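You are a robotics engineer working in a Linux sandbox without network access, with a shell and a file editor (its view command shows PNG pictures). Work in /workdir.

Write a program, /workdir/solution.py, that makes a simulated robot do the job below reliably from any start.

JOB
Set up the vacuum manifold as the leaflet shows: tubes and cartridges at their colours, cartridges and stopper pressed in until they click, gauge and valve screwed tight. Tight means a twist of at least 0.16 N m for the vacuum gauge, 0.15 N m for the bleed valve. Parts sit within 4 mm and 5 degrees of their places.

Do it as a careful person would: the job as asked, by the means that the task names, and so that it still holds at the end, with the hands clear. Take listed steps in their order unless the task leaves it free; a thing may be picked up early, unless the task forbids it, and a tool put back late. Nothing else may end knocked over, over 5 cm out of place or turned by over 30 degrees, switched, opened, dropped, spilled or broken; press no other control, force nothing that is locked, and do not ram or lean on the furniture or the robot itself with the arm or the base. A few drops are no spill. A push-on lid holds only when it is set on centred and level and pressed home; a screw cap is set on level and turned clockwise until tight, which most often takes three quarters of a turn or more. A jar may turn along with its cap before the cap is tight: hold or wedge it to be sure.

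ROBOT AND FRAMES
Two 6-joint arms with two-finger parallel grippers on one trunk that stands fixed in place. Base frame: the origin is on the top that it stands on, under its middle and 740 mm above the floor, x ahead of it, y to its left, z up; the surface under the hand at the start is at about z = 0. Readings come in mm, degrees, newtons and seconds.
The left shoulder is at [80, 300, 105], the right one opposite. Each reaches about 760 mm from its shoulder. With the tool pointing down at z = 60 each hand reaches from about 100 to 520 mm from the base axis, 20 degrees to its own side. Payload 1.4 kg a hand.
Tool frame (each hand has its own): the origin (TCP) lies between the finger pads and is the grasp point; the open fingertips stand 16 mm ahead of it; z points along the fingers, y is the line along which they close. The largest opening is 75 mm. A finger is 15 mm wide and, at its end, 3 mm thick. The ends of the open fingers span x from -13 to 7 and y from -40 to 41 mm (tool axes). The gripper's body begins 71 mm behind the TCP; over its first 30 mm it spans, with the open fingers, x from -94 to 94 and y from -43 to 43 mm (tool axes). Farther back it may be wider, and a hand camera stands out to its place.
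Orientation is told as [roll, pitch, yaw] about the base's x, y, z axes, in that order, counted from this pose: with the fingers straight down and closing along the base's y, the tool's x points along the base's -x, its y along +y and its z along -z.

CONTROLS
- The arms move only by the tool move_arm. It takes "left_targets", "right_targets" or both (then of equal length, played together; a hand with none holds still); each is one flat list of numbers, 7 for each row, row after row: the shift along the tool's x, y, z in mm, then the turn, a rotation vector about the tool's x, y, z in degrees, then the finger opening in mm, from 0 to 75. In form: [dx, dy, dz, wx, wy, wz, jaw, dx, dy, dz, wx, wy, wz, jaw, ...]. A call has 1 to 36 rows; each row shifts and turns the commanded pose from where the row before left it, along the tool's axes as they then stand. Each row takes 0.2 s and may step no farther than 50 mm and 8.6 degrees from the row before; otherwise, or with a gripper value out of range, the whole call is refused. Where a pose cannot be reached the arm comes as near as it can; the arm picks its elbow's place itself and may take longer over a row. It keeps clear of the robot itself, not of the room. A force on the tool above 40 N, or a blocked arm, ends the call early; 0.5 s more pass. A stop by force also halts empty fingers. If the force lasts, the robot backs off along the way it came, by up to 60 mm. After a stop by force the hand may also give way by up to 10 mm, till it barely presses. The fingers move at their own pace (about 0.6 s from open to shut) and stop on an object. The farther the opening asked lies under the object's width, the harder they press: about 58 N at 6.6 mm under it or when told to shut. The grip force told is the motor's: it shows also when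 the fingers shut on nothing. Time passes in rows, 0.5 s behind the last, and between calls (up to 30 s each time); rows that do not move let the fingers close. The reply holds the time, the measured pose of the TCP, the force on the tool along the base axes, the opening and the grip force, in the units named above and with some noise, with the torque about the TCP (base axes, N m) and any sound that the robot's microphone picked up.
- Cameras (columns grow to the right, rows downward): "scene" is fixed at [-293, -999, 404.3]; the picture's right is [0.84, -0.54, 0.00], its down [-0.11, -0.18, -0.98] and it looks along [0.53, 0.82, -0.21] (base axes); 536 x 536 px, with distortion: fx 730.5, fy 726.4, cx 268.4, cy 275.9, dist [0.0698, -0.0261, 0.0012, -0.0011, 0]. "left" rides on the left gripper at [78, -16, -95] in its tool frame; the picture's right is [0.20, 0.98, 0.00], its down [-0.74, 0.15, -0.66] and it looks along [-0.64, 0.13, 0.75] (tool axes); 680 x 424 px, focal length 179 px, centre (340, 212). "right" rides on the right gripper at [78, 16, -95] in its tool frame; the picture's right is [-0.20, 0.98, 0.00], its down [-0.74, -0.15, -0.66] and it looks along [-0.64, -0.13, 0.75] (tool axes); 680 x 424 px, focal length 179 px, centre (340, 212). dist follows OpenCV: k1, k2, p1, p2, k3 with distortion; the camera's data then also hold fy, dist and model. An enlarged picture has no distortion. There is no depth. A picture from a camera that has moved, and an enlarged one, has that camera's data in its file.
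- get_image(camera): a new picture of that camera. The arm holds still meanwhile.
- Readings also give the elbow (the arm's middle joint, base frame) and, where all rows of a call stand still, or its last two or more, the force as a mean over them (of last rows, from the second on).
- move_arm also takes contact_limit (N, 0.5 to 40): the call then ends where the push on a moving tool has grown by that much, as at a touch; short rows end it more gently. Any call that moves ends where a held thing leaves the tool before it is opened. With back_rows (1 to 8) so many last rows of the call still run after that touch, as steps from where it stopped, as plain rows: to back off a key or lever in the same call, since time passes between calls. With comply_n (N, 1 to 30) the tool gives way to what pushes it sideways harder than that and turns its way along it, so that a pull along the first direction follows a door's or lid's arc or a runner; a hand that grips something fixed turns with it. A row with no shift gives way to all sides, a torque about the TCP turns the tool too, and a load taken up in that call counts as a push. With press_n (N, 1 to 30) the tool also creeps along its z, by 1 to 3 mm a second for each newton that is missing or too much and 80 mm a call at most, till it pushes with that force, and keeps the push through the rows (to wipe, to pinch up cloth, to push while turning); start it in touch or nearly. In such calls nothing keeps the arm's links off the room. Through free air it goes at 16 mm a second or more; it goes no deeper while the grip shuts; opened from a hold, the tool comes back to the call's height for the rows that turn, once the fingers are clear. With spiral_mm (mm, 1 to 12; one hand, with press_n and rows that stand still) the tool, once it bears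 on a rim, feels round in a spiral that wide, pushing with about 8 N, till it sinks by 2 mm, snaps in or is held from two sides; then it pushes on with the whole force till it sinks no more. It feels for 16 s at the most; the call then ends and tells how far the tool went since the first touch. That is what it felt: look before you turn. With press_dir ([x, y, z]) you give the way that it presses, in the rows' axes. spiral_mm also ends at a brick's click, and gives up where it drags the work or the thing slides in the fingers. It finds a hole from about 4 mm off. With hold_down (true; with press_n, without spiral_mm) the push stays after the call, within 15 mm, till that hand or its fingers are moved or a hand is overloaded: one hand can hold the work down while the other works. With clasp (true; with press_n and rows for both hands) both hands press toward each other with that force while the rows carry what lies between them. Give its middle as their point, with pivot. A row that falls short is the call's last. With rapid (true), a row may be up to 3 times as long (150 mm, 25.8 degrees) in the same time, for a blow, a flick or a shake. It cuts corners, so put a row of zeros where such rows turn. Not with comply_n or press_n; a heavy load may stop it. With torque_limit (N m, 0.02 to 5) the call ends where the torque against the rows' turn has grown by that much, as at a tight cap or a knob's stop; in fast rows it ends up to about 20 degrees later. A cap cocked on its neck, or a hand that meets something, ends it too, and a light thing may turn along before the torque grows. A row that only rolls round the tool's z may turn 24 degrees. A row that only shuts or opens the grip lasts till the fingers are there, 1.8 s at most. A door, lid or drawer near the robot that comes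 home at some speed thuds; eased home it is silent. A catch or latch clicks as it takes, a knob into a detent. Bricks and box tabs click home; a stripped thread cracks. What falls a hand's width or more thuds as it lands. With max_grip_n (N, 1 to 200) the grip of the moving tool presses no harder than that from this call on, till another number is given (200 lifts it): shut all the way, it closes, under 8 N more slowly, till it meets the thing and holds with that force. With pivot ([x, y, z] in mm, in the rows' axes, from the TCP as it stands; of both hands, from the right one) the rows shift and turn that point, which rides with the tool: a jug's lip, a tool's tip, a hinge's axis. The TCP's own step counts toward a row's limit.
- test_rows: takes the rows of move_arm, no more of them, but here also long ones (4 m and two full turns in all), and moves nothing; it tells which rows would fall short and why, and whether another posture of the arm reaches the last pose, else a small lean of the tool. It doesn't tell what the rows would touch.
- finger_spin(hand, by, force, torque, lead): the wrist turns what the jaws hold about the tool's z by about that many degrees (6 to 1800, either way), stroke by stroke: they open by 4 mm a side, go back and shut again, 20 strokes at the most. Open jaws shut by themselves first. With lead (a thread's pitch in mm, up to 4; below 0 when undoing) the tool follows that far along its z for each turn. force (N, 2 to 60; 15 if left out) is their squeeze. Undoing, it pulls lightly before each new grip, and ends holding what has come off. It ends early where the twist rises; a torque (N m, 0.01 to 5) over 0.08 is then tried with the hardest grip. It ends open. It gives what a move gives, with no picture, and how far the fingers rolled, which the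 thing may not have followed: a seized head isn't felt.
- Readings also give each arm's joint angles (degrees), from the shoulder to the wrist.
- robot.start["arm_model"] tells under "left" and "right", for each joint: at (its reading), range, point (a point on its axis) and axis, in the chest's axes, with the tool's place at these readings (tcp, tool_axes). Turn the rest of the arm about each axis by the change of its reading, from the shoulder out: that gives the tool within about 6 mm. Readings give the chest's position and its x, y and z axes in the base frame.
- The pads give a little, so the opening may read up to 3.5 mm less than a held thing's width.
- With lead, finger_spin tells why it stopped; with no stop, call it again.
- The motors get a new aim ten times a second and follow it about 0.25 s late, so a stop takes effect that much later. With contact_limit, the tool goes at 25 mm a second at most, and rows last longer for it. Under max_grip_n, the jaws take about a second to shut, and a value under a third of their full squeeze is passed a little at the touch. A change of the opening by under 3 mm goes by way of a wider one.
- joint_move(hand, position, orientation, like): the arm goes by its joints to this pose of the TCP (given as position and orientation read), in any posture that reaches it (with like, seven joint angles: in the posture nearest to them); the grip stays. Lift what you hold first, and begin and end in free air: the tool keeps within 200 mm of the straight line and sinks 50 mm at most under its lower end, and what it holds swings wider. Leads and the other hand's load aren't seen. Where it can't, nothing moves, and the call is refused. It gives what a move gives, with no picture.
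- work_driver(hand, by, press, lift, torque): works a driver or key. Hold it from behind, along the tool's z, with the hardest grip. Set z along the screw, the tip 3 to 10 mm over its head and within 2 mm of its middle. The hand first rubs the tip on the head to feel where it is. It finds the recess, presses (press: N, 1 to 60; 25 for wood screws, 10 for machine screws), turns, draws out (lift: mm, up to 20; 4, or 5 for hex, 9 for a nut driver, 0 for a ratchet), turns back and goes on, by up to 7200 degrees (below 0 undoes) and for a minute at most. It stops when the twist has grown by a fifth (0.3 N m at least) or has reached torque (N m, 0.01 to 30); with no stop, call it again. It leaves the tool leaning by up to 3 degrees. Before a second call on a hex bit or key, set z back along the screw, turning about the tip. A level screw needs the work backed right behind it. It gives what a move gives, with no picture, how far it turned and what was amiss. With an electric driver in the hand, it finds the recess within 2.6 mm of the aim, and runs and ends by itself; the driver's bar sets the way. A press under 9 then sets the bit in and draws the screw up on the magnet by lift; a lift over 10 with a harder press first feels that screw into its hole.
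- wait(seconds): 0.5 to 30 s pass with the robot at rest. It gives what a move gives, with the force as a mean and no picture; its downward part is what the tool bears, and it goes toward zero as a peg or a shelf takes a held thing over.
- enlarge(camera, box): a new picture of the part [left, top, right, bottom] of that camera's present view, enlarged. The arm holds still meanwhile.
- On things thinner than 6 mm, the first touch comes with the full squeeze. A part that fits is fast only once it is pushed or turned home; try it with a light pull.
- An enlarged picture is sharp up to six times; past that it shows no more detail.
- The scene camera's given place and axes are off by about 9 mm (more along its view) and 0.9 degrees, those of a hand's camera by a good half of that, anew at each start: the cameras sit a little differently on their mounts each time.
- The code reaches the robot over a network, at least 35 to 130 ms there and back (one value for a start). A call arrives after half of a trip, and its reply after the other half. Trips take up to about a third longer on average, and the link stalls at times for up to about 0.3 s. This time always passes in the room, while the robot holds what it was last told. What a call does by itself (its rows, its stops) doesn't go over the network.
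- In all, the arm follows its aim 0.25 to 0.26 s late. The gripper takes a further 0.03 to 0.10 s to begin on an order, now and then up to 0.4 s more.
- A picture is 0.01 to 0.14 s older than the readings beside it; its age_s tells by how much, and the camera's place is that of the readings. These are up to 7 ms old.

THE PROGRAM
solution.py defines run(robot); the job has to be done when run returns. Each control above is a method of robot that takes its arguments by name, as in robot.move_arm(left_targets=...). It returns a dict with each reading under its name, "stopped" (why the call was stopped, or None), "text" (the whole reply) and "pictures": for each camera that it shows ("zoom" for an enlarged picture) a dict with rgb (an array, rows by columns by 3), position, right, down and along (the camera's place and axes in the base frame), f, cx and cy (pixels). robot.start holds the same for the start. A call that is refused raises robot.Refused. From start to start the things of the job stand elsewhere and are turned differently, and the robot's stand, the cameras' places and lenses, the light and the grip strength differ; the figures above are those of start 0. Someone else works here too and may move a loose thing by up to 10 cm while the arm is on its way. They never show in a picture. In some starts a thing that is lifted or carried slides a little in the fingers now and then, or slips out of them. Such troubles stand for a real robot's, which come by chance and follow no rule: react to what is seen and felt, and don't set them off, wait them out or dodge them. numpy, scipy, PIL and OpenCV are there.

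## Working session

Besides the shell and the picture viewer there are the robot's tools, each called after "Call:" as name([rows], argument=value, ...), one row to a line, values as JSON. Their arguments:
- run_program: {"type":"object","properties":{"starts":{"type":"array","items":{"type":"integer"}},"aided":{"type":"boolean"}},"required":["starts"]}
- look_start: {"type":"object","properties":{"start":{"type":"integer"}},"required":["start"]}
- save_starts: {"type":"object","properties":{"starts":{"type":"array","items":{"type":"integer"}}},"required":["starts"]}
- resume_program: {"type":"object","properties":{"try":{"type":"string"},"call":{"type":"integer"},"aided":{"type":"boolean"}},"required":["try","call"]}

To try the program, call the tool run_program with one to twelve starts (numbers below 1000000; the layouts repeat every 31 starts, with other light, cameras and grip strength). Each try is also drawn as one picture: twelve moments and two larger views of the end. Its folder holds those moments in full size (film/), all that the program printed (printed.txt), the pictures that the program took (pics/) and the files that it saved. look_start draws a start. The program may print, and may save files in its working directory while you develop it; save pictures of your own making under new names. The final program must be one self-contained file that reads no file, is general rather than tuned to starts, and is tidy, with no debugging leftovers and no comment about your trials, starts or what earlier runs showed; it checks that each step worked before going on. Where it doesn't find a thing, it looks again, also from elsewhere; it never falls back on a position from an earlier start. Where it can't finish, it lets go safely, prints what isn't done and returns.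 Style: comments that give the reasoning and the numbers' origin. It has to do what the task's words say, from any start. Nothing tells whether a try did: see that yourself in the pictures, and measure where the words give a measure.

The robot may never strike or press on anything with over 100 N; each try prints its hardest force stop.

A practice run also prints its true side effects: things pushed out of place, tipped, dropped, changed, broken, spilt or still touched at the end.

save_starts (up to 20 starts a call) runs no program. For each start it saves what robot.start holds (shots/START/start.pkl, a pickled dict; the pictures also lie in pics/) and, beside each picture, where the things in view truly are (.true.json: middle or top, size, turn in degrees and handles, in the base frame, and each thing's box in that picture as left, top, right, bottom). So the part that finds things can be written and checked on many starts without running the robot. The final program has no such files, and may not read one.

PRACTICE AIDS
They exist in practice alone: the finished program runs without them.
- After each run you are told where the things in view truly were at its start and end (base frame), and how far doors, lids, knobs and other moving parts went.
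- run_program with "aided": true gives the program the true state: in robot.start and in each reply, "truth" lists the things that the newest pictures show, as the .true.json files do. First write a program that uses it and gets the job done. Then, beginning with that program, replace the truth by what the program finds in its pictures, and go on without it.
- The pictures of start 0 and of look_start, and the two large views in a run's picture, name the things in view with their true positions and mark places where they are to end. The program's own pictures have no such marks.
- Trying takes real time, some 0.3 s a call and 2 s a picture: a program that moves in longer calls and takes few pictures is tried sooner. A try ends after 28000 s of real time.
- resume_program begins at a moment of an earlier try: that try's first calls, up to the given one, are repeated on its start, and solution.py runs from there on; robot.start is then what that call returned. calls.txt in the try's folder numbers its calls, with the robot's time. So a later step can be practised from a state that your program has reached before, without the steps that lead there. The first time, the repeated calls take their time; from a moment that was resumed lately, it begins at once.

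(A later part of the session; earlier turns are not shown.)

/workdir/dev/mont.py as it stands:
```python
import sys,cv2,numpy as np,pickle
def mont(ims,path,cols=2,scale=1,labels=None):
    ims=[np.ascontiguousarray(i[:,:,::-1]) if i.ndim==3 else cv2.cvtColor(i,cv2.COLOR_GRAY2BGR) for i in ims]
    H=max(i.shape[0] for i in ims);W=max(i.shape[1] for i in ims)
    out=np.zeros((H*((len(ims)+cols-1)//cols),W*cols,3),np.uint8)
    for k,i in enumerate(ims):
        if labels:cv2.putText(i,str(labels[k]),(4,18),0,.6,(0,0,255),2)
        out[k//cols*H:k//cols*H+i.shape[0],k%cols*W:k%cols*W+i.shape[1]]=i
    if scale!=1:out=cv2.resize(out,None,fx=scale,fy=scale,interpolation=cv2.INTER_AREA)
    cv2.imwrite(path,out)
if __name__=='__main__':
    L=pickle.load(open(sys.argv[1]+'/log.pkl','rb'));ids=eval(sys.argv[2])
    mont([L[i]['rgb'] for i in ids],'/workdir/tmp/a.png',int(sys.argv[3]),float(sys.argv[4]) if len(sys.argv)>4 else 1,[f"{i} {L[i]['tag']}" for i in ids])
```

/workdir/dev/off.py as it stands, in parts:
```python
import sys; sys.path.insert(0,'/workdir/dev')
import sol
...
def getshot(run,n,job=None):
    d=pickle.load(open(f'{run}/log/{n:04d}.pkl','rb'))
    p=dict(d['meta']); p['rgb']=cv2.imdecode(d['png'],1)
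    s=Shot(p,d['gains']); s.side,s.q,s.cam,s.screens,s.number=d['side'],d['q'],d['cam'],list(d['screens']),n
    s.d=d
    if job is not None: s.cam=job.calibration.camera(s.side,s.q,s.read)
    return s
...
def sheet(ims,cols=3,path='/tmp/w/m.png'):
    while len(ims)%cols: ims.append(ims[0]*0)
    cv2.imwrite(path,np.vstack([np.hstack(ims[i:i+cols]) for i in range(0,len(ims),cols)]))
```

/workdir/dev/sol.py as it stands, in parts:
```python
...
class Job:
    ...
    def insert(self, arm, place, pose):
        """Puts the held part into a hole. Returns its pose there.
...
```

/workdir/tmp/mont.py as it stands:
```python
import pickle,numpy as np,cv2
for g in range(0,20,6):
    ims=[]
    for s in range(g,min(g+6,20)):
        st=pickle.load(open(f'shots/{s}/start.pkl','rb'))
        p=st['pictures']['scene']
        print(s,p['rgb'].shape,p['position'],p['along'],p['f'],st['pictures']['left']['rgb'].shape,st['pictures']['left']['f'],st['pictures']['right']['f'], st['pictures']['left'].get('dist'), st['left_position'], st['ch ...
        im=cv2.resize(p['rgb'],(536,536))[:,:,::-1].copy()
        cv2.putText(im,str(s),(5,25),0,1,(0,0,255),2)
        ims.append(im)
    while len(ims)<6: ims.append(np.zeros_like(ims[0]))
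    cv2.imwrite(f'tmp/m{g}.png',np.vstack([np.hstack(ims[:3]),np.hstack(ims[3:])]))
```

```bash
cd /workdir; cat dev/fits.py; for r in 026_start5 026_start12 026_start8; do echo == $r; cat runs/$r/printed.txt | head -5 | cut -c1-200; grep -n "seed\|fit.*gauge\|fit.*valve\|fit.*purple\|fit.*'red'" runs/$r/say.txt | grep -v tube | head -24 | cut -c1-120; done
```

```text
import sys,cv2,glob,numpy as np
run=sys.argv[1]; fs=[]
for a in sys.argv[2:]:
    n,_,key=a.partition(':')
    fs+=[f for f in sorted(glob.glob(f'/workdir/runs/{run}/fit/{int(n):04d}_*')) if key in f.split('/')[-1]]
ims=[cv2.resize(cv2.imread(f),(680,424)) for f in fs]
if len(ims)%2: ims.append(ims[0]*0)
cv2.imwrite('/tmp/w/m.png',np.vstack([np.hstack(ims[i:i+2]) for i in range(0,len(ims),2)]))
== 026_start5
missing [('cartridge', 'purple'), ('valve', None)] []
missing [('cartridge', 'purple'), ('valve', None)] []
missing [('cartridge', 'purple'), ('valve', None)] []
CHECKPOINT found call 251 cpu 49 
CHECKPOINT end call 251 cpu 49 {'move_arm': (59, 202, 1038), 'enlarge': (165, 148, 0), 'get_image': (27, 34, 0)}
34:[95]   fit 73 ('cartridge', 'red') g0.82 n225 p1.00 [ 381.  -416.6    3.3]
38:[98]   fit 75 ('gauge', None) g0.78 n327 p1.00 [ 284.9 -326.    13.3]
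39:[98] seed white [ 416. -142.   10.] 6
41:[100] seed white [ 160. -218.   10.] 5
43:[102] seed yellow [ 419. -105.   10.] 5
44:[104]   fit 78 ('valve', None) g0.16 n203 p0.35 [ 453.9 -112.3   13. ]
46:[104] seed green [ 360. -561.   10.] 5
48:[106] seed black [ 307. -565.   10.] 4
50:[107] seed white [  79. -484.   10.] 4
52:[109] seed white [ 492. -320.   10.] 3
54:[111] seed white [ 60. -99.  10.] 2
55:[113] seed white [242.  54.  10.] 2
56:[115] seed white [ 325. -481.   10.] 2
58:[117] seed white [  90. -411.   10.] 2
== 026_start12
missing [('gauge', None), ('valve', None), ('stopcock', None)] []
missing [('gauge', None), ('valve', None), ('stopcock', None)] []
missing [('gauge', None), ('valve', None), ('stopcock', None)] []
CHECKPOINT found call 531 cpu 88 
CHECKPOINT end call 531 cpu 88 {'move_arm': (185, 621, 3316), 'enlarge': (313, 279, 0), 'get_image': (33, 37, 0)}
35:[107]   fit 82 ('cartridge', 'red') g0.81 n225 p1.00 [ 394.  -217.1    4.3]
38:[107]   fit 82 ('cartridge', 'purple') g0.82 n223 p1.00 [ 394.8 -173.2    4.3]
41:[110]   fit 84 ('gauge', None) g0.25 n329 p1.00 [ 299.7 -126.7   17.2]
42:[110] seed yellow [450.  -9.  10.] 9
43:[112]   fit 85 ('valve', None) g0.24 n220 p0.24 [470.5 -37.6  13.1]
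45:[112] seed white [169. -21.  10.] 8
47:[114] seed white [  98. -107.   10.] 7
49:[116] seed yellow [ 335. -117.   10.] 6
50:[118]   fit 88 ('valve', None) g0.19 n171 p0.11 [ 356.1 -139.9   13. ]
52:[118] seed white [ 533. -203.   10.] 6
54:[120] seed black [ 350. -113.   10.] 4
57:[122]   fit 90 ('gauge', None) g0.45 n322 p1.00 [ 397.1 -126.8   19.6]
58:[122]   fit 90 ('gauge', None) g0.22 n342 p1.00 [ 375.2 -111.5   46.3]
59:[122] seed white [ 364. -101.   10.] 4
61:[123] seed black [ 532. -408.   10.] 4
63:[125] seed black [ 534. -597.   10.] 3
64:[127]   fit 93 ('gauge', None) g0.35 n350 p1.00 [ 553.2 -592.6   21.1]
65:[127] seed black [ 536. -503.   10.] 3
66:[129] seed black [ 332. -855.   10.] 3
67:[131]   fit 95 ('gauge', None) g0.20 n376 p1.00 [ 321.4 -813.4   20.4]
68:[131] seed yellow [ 347. -182.   10.] 3
69:[134]   fit 96 ('valve', None) g0.23 n181 p0.80 [ 363.4 -194.3   13.3]
71:[134] seed white [ 357. -370.   10.] 3
73:[136] seed yellow [ 349. -207.   10.] 2
== 026_start8
missing [('stopcock', None)] []
CHECKPOINT found call 219 cpu 39 
CHECKPOINT end call 219 cpu 39 {'move_arm': (53, 173, 947), 'enlarge': (145, 122, 0), 'get_image': (21, 23, 0)}
46:[117]   fit 91 ('cartridge', 'purple') g0.80 n222 p0.93 [ 407.  -301.6    4.2]
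49:[120]   fit 93 ('gauge', None) g0.63 n329 p1.00 [ 285.2 -212.7   13.5]
50:[120]   fit 93 ('valve', None) g0.98 n127 p0.98 [ 263.5 -299.6   14. ]
51:[120] seed white [439. -72.  10.] 9
53:[122] seed white [420.  21.  10.] 9
55:[123] seed white [210. -71.  10.] 8
57:[124] seed white [ 481. -165.   10.] 6
59:[125] seed white [ 381. -212.   10.] 5
61:[127] seed white [ 412. -156.   10.] 5
64:[129] seed white [ 369. -153.   10.] 4
66:[131] seed black [ 311. -444.   10.] 4
68:[133] seed yellow [ 386. -154.   10.] 4
70:[135] seed white [277. -70.  10.] 3
73:[137] seed red [ 325. -180.   10.] 3
74:[138]   fit 104 ('cartridge', 'red') g0.66 n199 p0.96 [ 310.9 -248.3    8.1]
75:[138] seed white [70.  3. 10.] 2
76:[140] seed white [283. -90.  10.] 2
79:[141] seed white [ 318. -250.   10.] 1
81:[142] seed white [ 382. -108.   10.] 1
82:[143] seed white [351.  82.  10.] 1
85:[145] seed white [387. 136.  10.] 1
86:[146] seed white [388.  58.  10.] 1
87:[147] seed white [370. -83.  10.] 1
88:[148] seed white [ 502. -524.   10.] 1
```

```bash
cd /workdir; cat > /tmp/w/t15.py <<'EOF'
import sys; sys.path.insert(0,'/workdir/dev')
from off import *
ims=[]
for a in sys.argv[1:]:
    run,n=a.split(':'); s=getshot('/workdir/runs/'+run,int(n)); im=cv2.resize(np.ascontiguousarray(s.rgb[...,::-1]),(680,424)); cv2.putText(im,a,(4,18),0,.6,(0,255,255),2); ims.append(im)
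sheet(ims,2)
EOF
python3 /tmp/w/t15.py 026_start5:75 026_start5:81 026_start12:88 026_start12:90 026_start12:96 026_start8:104
```

```text
(no output)
```

View /tmp/w/m.png

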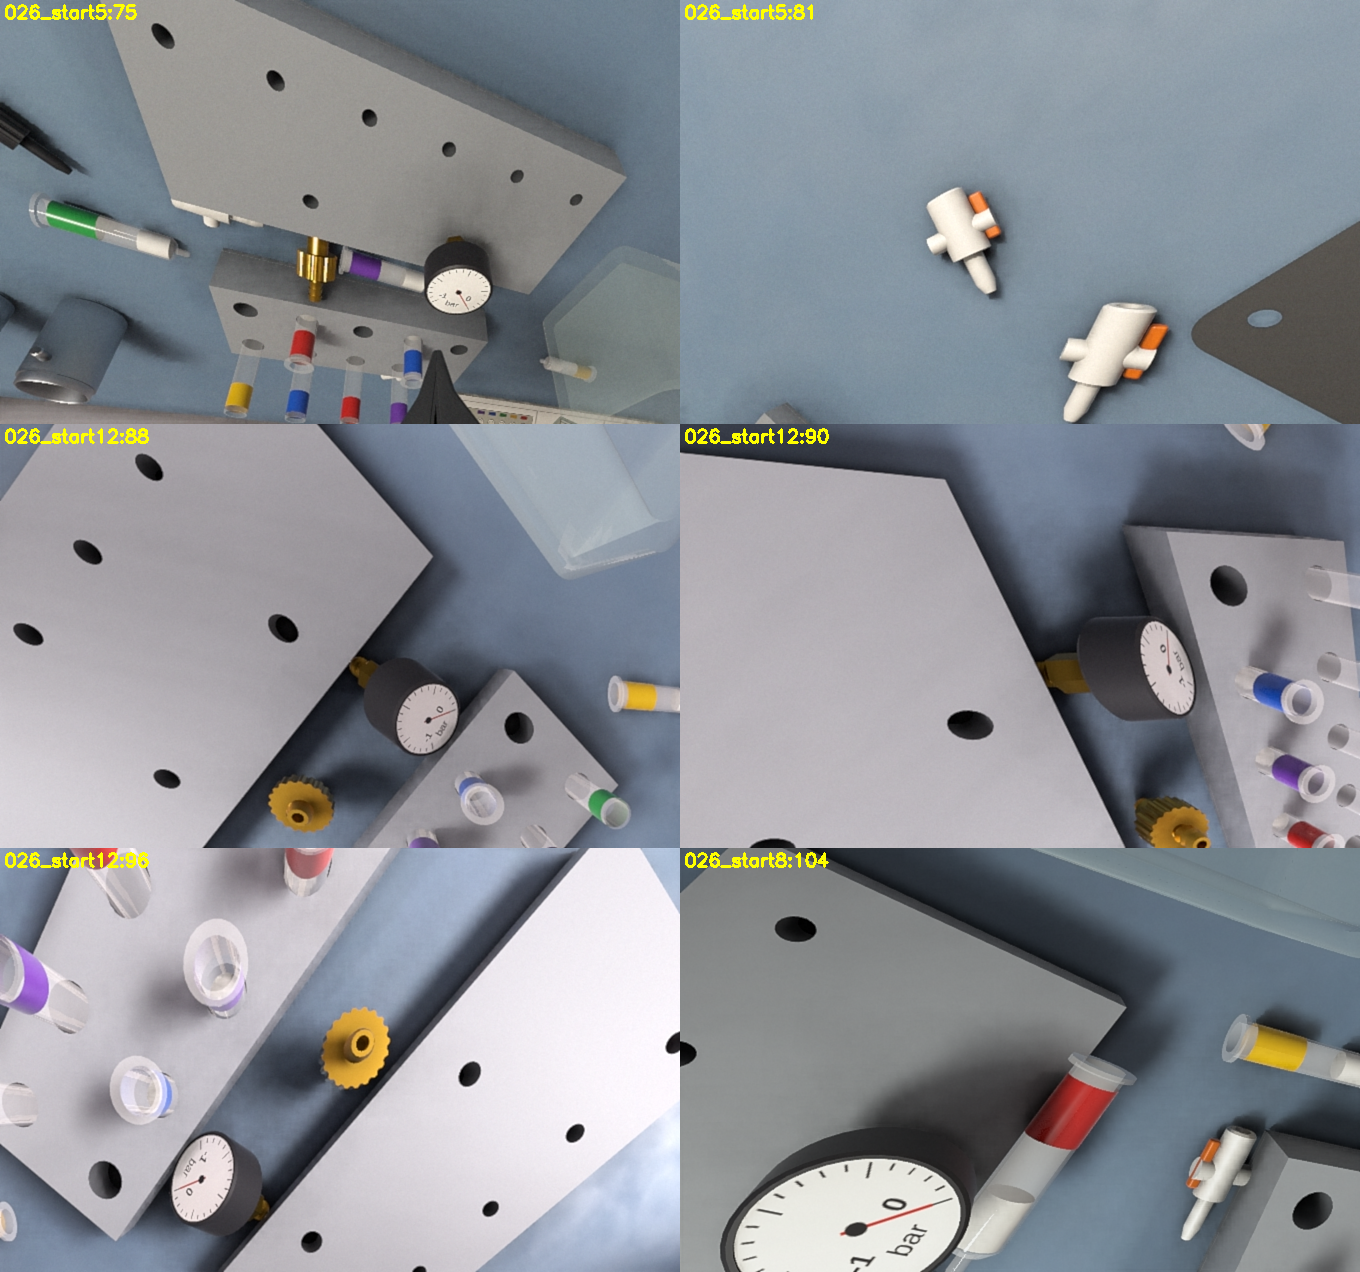

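```bash
cd /workdir; cat src/b_vision.py
```

```text
# ---------------------------------------------------------------------------------------------
# Pictures and the fitting of outlines

COLOURS = ("red", "yellow", "green", "blue", "purple")  # from left to right in the leaflet

# Hue, its tolerance and the least saturation of each paint. The table has the blue bands' hue
# at less than half their saturation.
PAINTS = {"red": (0, 11, 0.45), "orange": (22, 9, 0.45), "yellow": (42, 13, 0.5), "green": (137, 30, 0.35),
          "blue": (219, 14, 0.6), "purple": (272, 24, 0.35)}


class Shot:
    """A picture, white-balanced, with its camera and the layers that are derived from it."""

    def __init__(self, picture, gains):
        self.rgb, self.gains, self.f = picture["rgb"], gains, picture["f"]
        self.centre = vec(picture["cx"], picture["cy"]) - 0.5
        self.size = vec(*self.rgb.shape[1::-1])
        u, _, v = np.linalg.svd(np.array([picture["right"], picture["down"], picture["along"]]).T)
        self.read = frame(u @ v, picture["position"])
        self.cam = self.read
        self.screens = []  # convex solids, in the camera's frame, that hide what lies behind them
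        self.robot = self.known = False  # masks of the robot, and of the things that were known to be there
        self.pale = 1.0  # the share of their saturation that paints keep; less behind clear plastic
        self.cache = {}

    def pixels(self, local):
        return self.centre + self.f * local[..., :2] / np.maximum(local[..., 2:], 1)

    def project(self, points):
        return self.pixels(put(inv(self.cam), points))

    def inside(self, uv, border=0):
        return (uv >= border).all(-1) & (uv < self.size - 1 - border).all(-1)

    def sees(self, points, border=0):
        local = put(inv(self.cam), points)
        return (local[:, 2] > 20) & self.inside(self.pixels(local), border) & ~hidden(
            local, np.zeros(3), self.screens, -1.0)

    def on_plane(self, uv, z):
        """Where the sight lines through the pixels meet the height z."""
        flat = (np.asarray(uv, float) - self.centre) / self.f
        rays = np.concatenate([flat, np.ones_like(flat[..., :1])], -1) @ self.cam[:3, :3].T
        return self.cam[:3, 3] + rays * (z - self.cam[2, 3]) / np.minimum(rays[..., 2:], -1e-3)

    def sample(self, layer, uv):
        ij = np.clip(np.rint(uv), 0, self.size - 1).astype(int)
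        return layer[ij[..., 1], ij[..., 0]]

    def cached(self, key, make):
        if key not in self.cache:
            self.cache[key] = make()
        return self.cache[key]

    @property
    def image(self):
        return self.cached("image", lambda: cv2.GaussianBlur(self.rgb * self.gains.astype("f"), (0, 0), 0.7))

    @property
    def hsv(self):
        return self.cached("hsv", lambda: cv2.cvtColor(self.image + 4, cv2.COLOR_RGB2HSV))

    @property
    def blueness(self):
        """About 0.3 on the table, in its shadows too, and 0 on what is grey."""
        return self.cached("blueness", lambda: np.log((self.image[..., 2] + 4) / (self.image[..., 0] + 4)))

    @property
    def shade(self):
        """Brightness relative to the table nearby, which takes out exposure and broad shadows."""
        def make():
            grey = self.image.mean(2) + 4
            table = self.mask("table")[::8, ::8].astype("f")
            total = cv2.GaussianBlur(table * grey[::8, ::8], (0, 0), 5) + 0.02 * np.median(grey)
            return grey / cv2.resize(total / (cv2.GaussianBlur(table, (0, 0), 5) + 0.02), grey.shape[::-1])
        return self.cached("shade", make)

    def mask(self, paint):
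        def make():
            hue, saturation = self.hsv[..., 0], self.hsv[..., 1]
            if paint in PAINTS:
                middle, width, least = PAINTS[paint]
                return (abs(wrap(hue - middle)) < width) & (saturation > least * self.pale) & (self.hsv[..., 2] > 40)
            if paint == "table":
                return (abs(hue - 210) < 22) & (saturation > 0.13) & (saturation < 0.58) & (self.hsv[..., 2] > 45)
            if paint == "bare":  # shiny things mirror the table's colour, but are not as even
                grey = np.log(self.image.mean(2) + 4)
                slope = np.hypot(*(cv2.Sobel(grey, -1, a, 1 - a, scale=1 / 8) for a in (1, 0)))
                return cv2.morphologyEx((self.mask("table") & (slope < 0.04)).astype("u1"), cv2.MORPH_OPEN,
                                        np.ones((6, 6), "u1")) > 0
            if paint == "white":
                return (saturation < 0.17) & (self.shade > 1.12)
            return (abs(self.blueness) < 0.14) & (self.shade < 0.78)
        return self.cached(paint, make)

    def layer(self, name):
        """What edges are sought in. For ribbed parts it is a matte, in which the ribs vanish."""
        def make():
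            if name == "brass":
                matte = np.clip(0.15 - self.blueness / 0.7, 0, 1)
            else:
                matte = np.clip(np.maximum((self.blueness - 0.05) / 0.15, (self.shade - 0.7) / 0.3), 0, 1)
            return np.repeat(cv2.GaussianBlur(120 * matte, (0, 0), 0.8)[..., None], 3, 2).astype("f")
        return self.image if name == "rgb" else self.cached(name, make)

    def edge_maps(self, name, step, faint=0.06):
        """Edge evidence (0..1) in eight directions, at every step-th pixel."""
        def make():
            small = cv2.resize(cv2.GaussianBlur(self.layer(name), (0, 0), 0.4 * step), None,
                               fx=1 / step, fy=1 / step, interpolation=cv2.INTER_AREA)
            gx, gy = (cv2.Sobel(np.log(small + 25), -1, a, 1 - a, scale=0.25) for a in (1, 0))
            xx, yy, xy = (gx * gx).mean(2), (gy * gy).mean(2), (gx * gy).mean(2)
            energy = xx + yy + 1e-12
            strength, maps = energy / (energy + faint ** 2), []
            for a in np.arange(8) * np.pi / 4:
                m = strength * np.maximum(((xx - yy) * math.cos(a) + 2 * xy * math.sin(a)) / energy, 0) ** 2
                maps.append(0.5 * cv2.dilate(m, np.ones((3, 3), "u1")) + 0.5 * cv2.GaussianBlur(m, (0, 0), 0.8))
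            return np.array(maps)
        return self.cached((name, step, faint), make)

    def blobs(self, paint, least, without=None):
        """Centres and areas of the patches of a paint."""
        mask = self.mask(paint) if without is None else self.mask(paint) & ~without
        _, _, stats, centres = cv2.connectedComponentsWithStats(mask.astype("u1"))
        keep = 1 + np.flatnonzero(stats[1:, 4] >= least)
        return centres[keep], stats[keep, 4]


class Model:
    """A thing's shape, built from boxes and cones: edges to fit, paints to check, room that it takes."""

    def __init__(self, gap, layer="rgb", faint=2.0):
        self.gap, self.layer, self.faint = gap, layer, faint
        self.small = (0.0, 0.0)  # blur and ribs make it look smaller than it is: by what share, and the spread of that
        self.points, self.tangents, self.cones, self.bowls = [], [], [], []
        self.pieces, self.solids = [], []  # corners of each convex piece; planes of the opaque ones
        self.contour = [] if layer == "rgb" else self.solids  # solids of which only the outer contour shows
        self.bulk = []  # (frame, half sizes, corner radius) of each piece, for clearances
        self.paints = []  # (points, their normals, paint, weight)

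    def line(self, a, b, trim=0.8):
        a, b = vec(*a), vec(*b)
        length = norm(b - a)
        trim = min(trim, length / 4)
        steps = np.linspace(trim, length - trim, max(2, int(length / self.gap)))
        self.points.append(a + steps[:, None] * unit(b - a))
        self.tangents.append(np.tile(unit(b - a), (len(steps), 1)))

    def rectangle(self, x, y, z, length, width, trim=2.0):
        ends = [(x + a * length / 2, y + b * width / 2, z) for a, b in ((-1, -1), (1, -1), (1, 1), (-1, 1))]
        for a, b in zip(ends, ends[1:] + ends[:1]):
            self.line(a, b, trim)

    def ring(self, place, z, radius):
        a = np.linspace(0, 2 * np.pi, max(10, int(6.3 * radius / self.gap)), endpoint=False)
        self.points.append(put(place, np.c_[radius * np.cos(a), radius * np.sin(a), 0 * a + z]))
        self.tangents.append(np.c_[-np.sin(a), np.cos(a), 0 * a] @ place[:3, :3].T)

    def piece(self, points, opaque):
        self.pieces.append(points)
        if opaque:
            self.solids.append(hull(points))

    def box(self, lo, hi, edges=True, opaque=True):
        lo, hi, ends = vec(*lo), vec(*hi), corners(lo, hi)
        self.piece(ends, opaque)
        self.bulk.append((slide((lo + hi) / 2), (hi - lo) / 2, 0.0))
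        for i, k in itertools.product(range(8), (1, 2, 4)):
            if edges and not i & k and norm(ends[i] - ends[i | k]) > 5:
                self.line(ends[i], ends[i | k], 2)

    def cone(self, z0, z1, r0, r1=None, rims=(1, 1), place=EYE, opaque=True, paint=None):
        r1 = r0 if r1 is None else r1
        self.cones.append((place, z0, z1, r0, r1))
        a = np.arange(12) * np.pi / 6
        self.piece(put(place, np.vstack([np.c_[r * np.cos(a), r * np.sin(a), 0 * a + z]
                                         for r, z in ((r0, z0), (r1, z1))])), opaque)
        radius = max(r0, r1)
        self.bulk.append((place @ slide(0, 0, (z0 + z1) / 2), vec(radius, radius, (z1 - z0) / 2), radius))
        for drawn, z, r in zip(rims, (z0, z1), (r0, r1)):
            if drawn:
                self.ring(place, z, r)
        if paint:
            normals = np.repeat(np.c_[np.cos(a), np.sin(a), 0 * a], 3, 0)
            spots = normals * r0 * 0.9 + np.outer(np.tile(np.linspace(z0, z1, 5)[1:-1], 12), Z)
            self.paints.append((put(place, spots), normals @ place[:3, :3].T, paint, 1 if paint == "white" else 3))

    def spots(self, points, normal, paint, weight):
        self.paints.append((np.array(points, float), np.tile(vec(*normal), (len(points), 1)), paint, weight))

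    def edges(self, eye):
        """The edge points seen from the eye and their directions, with the cones' silhouettes."""
        points, tangents = list(self.points), list(self.tangents)
        for place, z0, z1, r0, r1 in self.cones:
            e, slope = put(inv(place), eye), (r1 - r0) / (z1 - z0)
            cosine = (r0 + slope * (e[2] - z0)) / math.hypot(e[0], e[1])
            if abs(cosine) < 1:
                count = max(2, int((z1 - z0) / self.gap))
                z = z0 + (z1 - z0) * (np.arange(count) + 0.5) / count
                for a in math.atan2(e[1], e[0]) + vec(1, -1) * math.acos(cosine):
                    out = vec(math.cos(a), math.sin(a), 0)
                    points.append(put(place, np.outer(r0 + slope * (z - z0), out) + np.outer(z, Z)))
                    tangents.append(np.tile(place[:3, :3] @ unit(slope * out + Z), (count, 1)))
        for centre, radius in self.bowls:  # lower halves of balls
            ray, a = unit(eye - centre), np.linspace(0, 2 * np.pi, int(14 * radius / self.gap))[:, None]
            out = np.cos(a) * unit(np.cross(ray, Z)) + np.sin(a) * unit(np.cross(ray, np.cross(ray, Z)))
            points.append((centre + radius * out)[out[:, 2] < 0])
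            tangents.append(np.cross(ray, out)[out[:, 2] < 0])
        points, tangents = np.vstack(points), np.vstack(tangents)
        seen = ~hidden(2 * points - eye, eye, self.contour) if self.contour else ~hidden(points, eye, self.solids)
        return points[seen], tangents[seen]


def outline(model, shot, pose):
    """The model's visible edge points: in its own frame, in pixels, and their normals in the picture."""
    local = inv(shot.cam) @ pose
    points, tangents = model.edges(inv(local)[:3, 3])
    ahead = put(local, points)
    uv = shot.pixels(ahead)
    along = shot.pixels(ahead + 0.1 * tangents @ local[:3, :3].T) - uv
    keep = (ahead[:, 2] > 20) & shot.inside(uv, 3) & (norm(along, axis=1) * ahead[:, 2] > 0.02 * shot.f)
    keep[keep] = ~hidden(ahead[keep], np.zeros(3), shot.screens, -1.0)
    along = unit(along[keep])
    return points[keep], uv[keep], np.c_[along[:, 1], -along[:, 0]]


def snap(image, uv, normals, reach):
    """For each point, the offset along its normal of the best edge within reach px, and its strength."""
    step = 0.5 if reach < 5 else 1.0
    offsets, across = np.arange(-reach - 2, reach + 2.01, step), np.c_[-normals[:, 1], normals[:, 0]]
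    profile = 0
    for side in (-1.5, 0, 1.5):
        at = ((uv + side * across)[:, None] + offsets[:, None] * normals[:, None]).astype("f")
        profile = profile + cv2.remap(image, at[..., 0], at[..., 1], cv2.INTER_LINEAR,
                                      borderMode=cv2.BORDER_REPLICATE) / 3
    k = int(1 / step)
    slope, offsets = norm(profile[:, 2 * k:] - profile[:, :-2 * k], axis=2) / 3.46, offsets[k:-k]
    peak = (slope[:, 1:-1] >= slope[:, 2:]) & (slope[:, 1:-1] > slope[:, :-2])
    score = np.where(peak, np.sqrt(slope[:, 1:-1]) * np.exp(-(offsets[1:-1] / reach) ** 2), 0)
    best, rows = score.argmax(1) + 1, np.arange(len(uv))
    a, b, c = slope[rows, best - 1], slope[rows, best], slope[rows, best + 1]
    fine = np.clip(0.5 * (a - c) / np.minimum(a - 2 * b + c, -1e-6), -0.5, 0.5)
    return offsets[best] + step * fine, np.where(score.max(1) > 0, b, 0)


def shifted(model, shot, pose, reach, step=2):
    """(score, pose) after the shift across the picture, within reach px, that best meets the edges."""
    points, uv, normals = outline(model, shot, pose)
    if len(points) < 10:
        return 0.0, pose
    k = int(reach / step) + 1
    maps = np.pad(shot.edge_maps(model.layer, step), ((0, 0), (k + 1, k + 1), (k + 1, k + 1)))
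    directions = np.rint(np.arctan2(normals[:, 1], normals[:, 0]) * 8 / np.pi).astype(int) % 8
    total = np.zeros((2 * k + 1, 2 * k + 1), "f")
    for d, (u, v) in zip(directions, np.rint((uv + 0.5) / step - 0.5).astype(int) + 1):
        total += maps[d, v:v + 2 * k + 1, u:u + 2 * k + 1]
    v, u = np.unravel_index(total.argmax(), total.shape)
    depth = np.median(put(inv(shot.cam) @ pose, points)[:, 2])
    return total.max() / len(points), slide(shot.cam[:3, :3] @ vec(u - k, v - k, 0) * step * depth / shot.f) @ pose


class Fit:
    """A fitted pose, its edge points in view, which of them meet an edge, and its information."""

    def __init__(self, pose, points=np.zeros((0, 3)), met=np.zeros(0, bool), information=None):
        self.pose, self.points, self.met, self.information = pose, points, met, information
        self.count, self.good = len(met), met.sum() / max(len(met), 1)

    @property
    def tip(self):
        """The share of the points at a slim part's tip that meet an edge."""
        at_tip = self.points[:, 2] < 3.5
        return self.met[at_tip].sum() / max(at_tip.sum(), 5)


def refine(model, shots, pose, prior, spread, axes=None, reaches=(8, 6, 4, 3, 2, 2)):
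    """Robust least-squares fit of the outline to the pictures.

    The pose is drawn toward prior, with the given spread along and about the frame axes.
    """
    carry = adjoint(inv(prior) @ (prior if axes is None else axes)) * spread
    # What looks smaller seems to be farther away; that share of the fit is taken back at the end.
    ray, (small, unsure) = np.r_[-put(inv(prior), shots[0].cam[:3, 3]), 0, 0, 0], model.small
    ray[2] += getattr(model, "length", 0) / 2
    stiffness = np.linalg.inv(carry @ carry.T + unsure ** 2 * np.outer(ray, ray))
    prior, pose = prior @ exp6(small * ray), pose @ exp6(small * ray)
    for reach in reaches:
        rows, gaps, strengths, seen = [], [], [], []
        for shot in shots:
            points, uv, normals = outline(model, shot, pose)
            if len(points):
                gap, strength = snap(shot.layer(model.layer), uv, normals, reach)
                local = inv(shot.cam) @ pose
                p = put(local, points)
                pull = (np.c_[normals, -(normals * p[:, :2]).sum(1) / p[:, 2]] * shot.f / p[:, 2:]) @ local[:3, :3]
                rows.append(np.c_[pull, np.cross(points, pull)])
                gaps.append(gap)
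                strengths.append(strength)
                seen.append(points)
        if sum(map(len, gaps)) < 10:
            return Fit(pose)
        rows, gaps, strengths = np.vstack(rows), np.concatenate(gaps), np.concatenate(strengths)
        trust = strengths ** 2 / (strengths ** 2 + 4 * model.faint ** 2) / max(1, 0.15 * reach ** 2)
        x, away = np.zeros(6), log6(inv(prior) @ pose)
        for scale in reach * vec(1, 0.6, 0.35, 0.25):
            weighted = rows.T * trust / (1 + ((gaps - rows @ x) / scale) ** 2) ** 2
            information = weighted @ rows + stiffness
            x = np.linalg.solve(information, weighted @ gaps - stiffness @ away)
        pose = pose @ exp6(x)
    tolerance = np.maximum(1, (0.3 if model.layer == "rgb" else 0.6) * norm(rows[:, :3], axis=1))  # px
    met = (abs(gaps - rows @ x) < tolerance) & (strengths > model.faint)
    small += unsure ** 2 * ray @ stiffness @ log6(inv(prior) @ pose)
    return Fit(pose @ exp6(-small * ray), np.vstack(seen), met, information)


def paint_score(model, shot, poses):
    """For each pose, how well the spots of the model that face the camera show their paints (0..1)."""
    total = weights = 0
    for points, normals, paint, weight in model.paints:
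        world = put(poses, points)
        facing = (unit(shot.cam[:3, 3] - world) * (put(poses, points + normals) - world)).sum(-1)
        seen = shot.sees(world.reshape(-1, 3)).reshape(world.shape[:-1]) & ((facing > 0.2) | ~normals.any(1))
        total = total + weight * (shot.sample(shot.mask(paint), shot.project(world)) & seen).sum(-1) / np.maximum(
            seen.sum(-1), 3)
        weights = weights + weight * np.minimum(seen.sum(-1) / 3, 1)
    return total / np.maximum(weights, 1.5)
```

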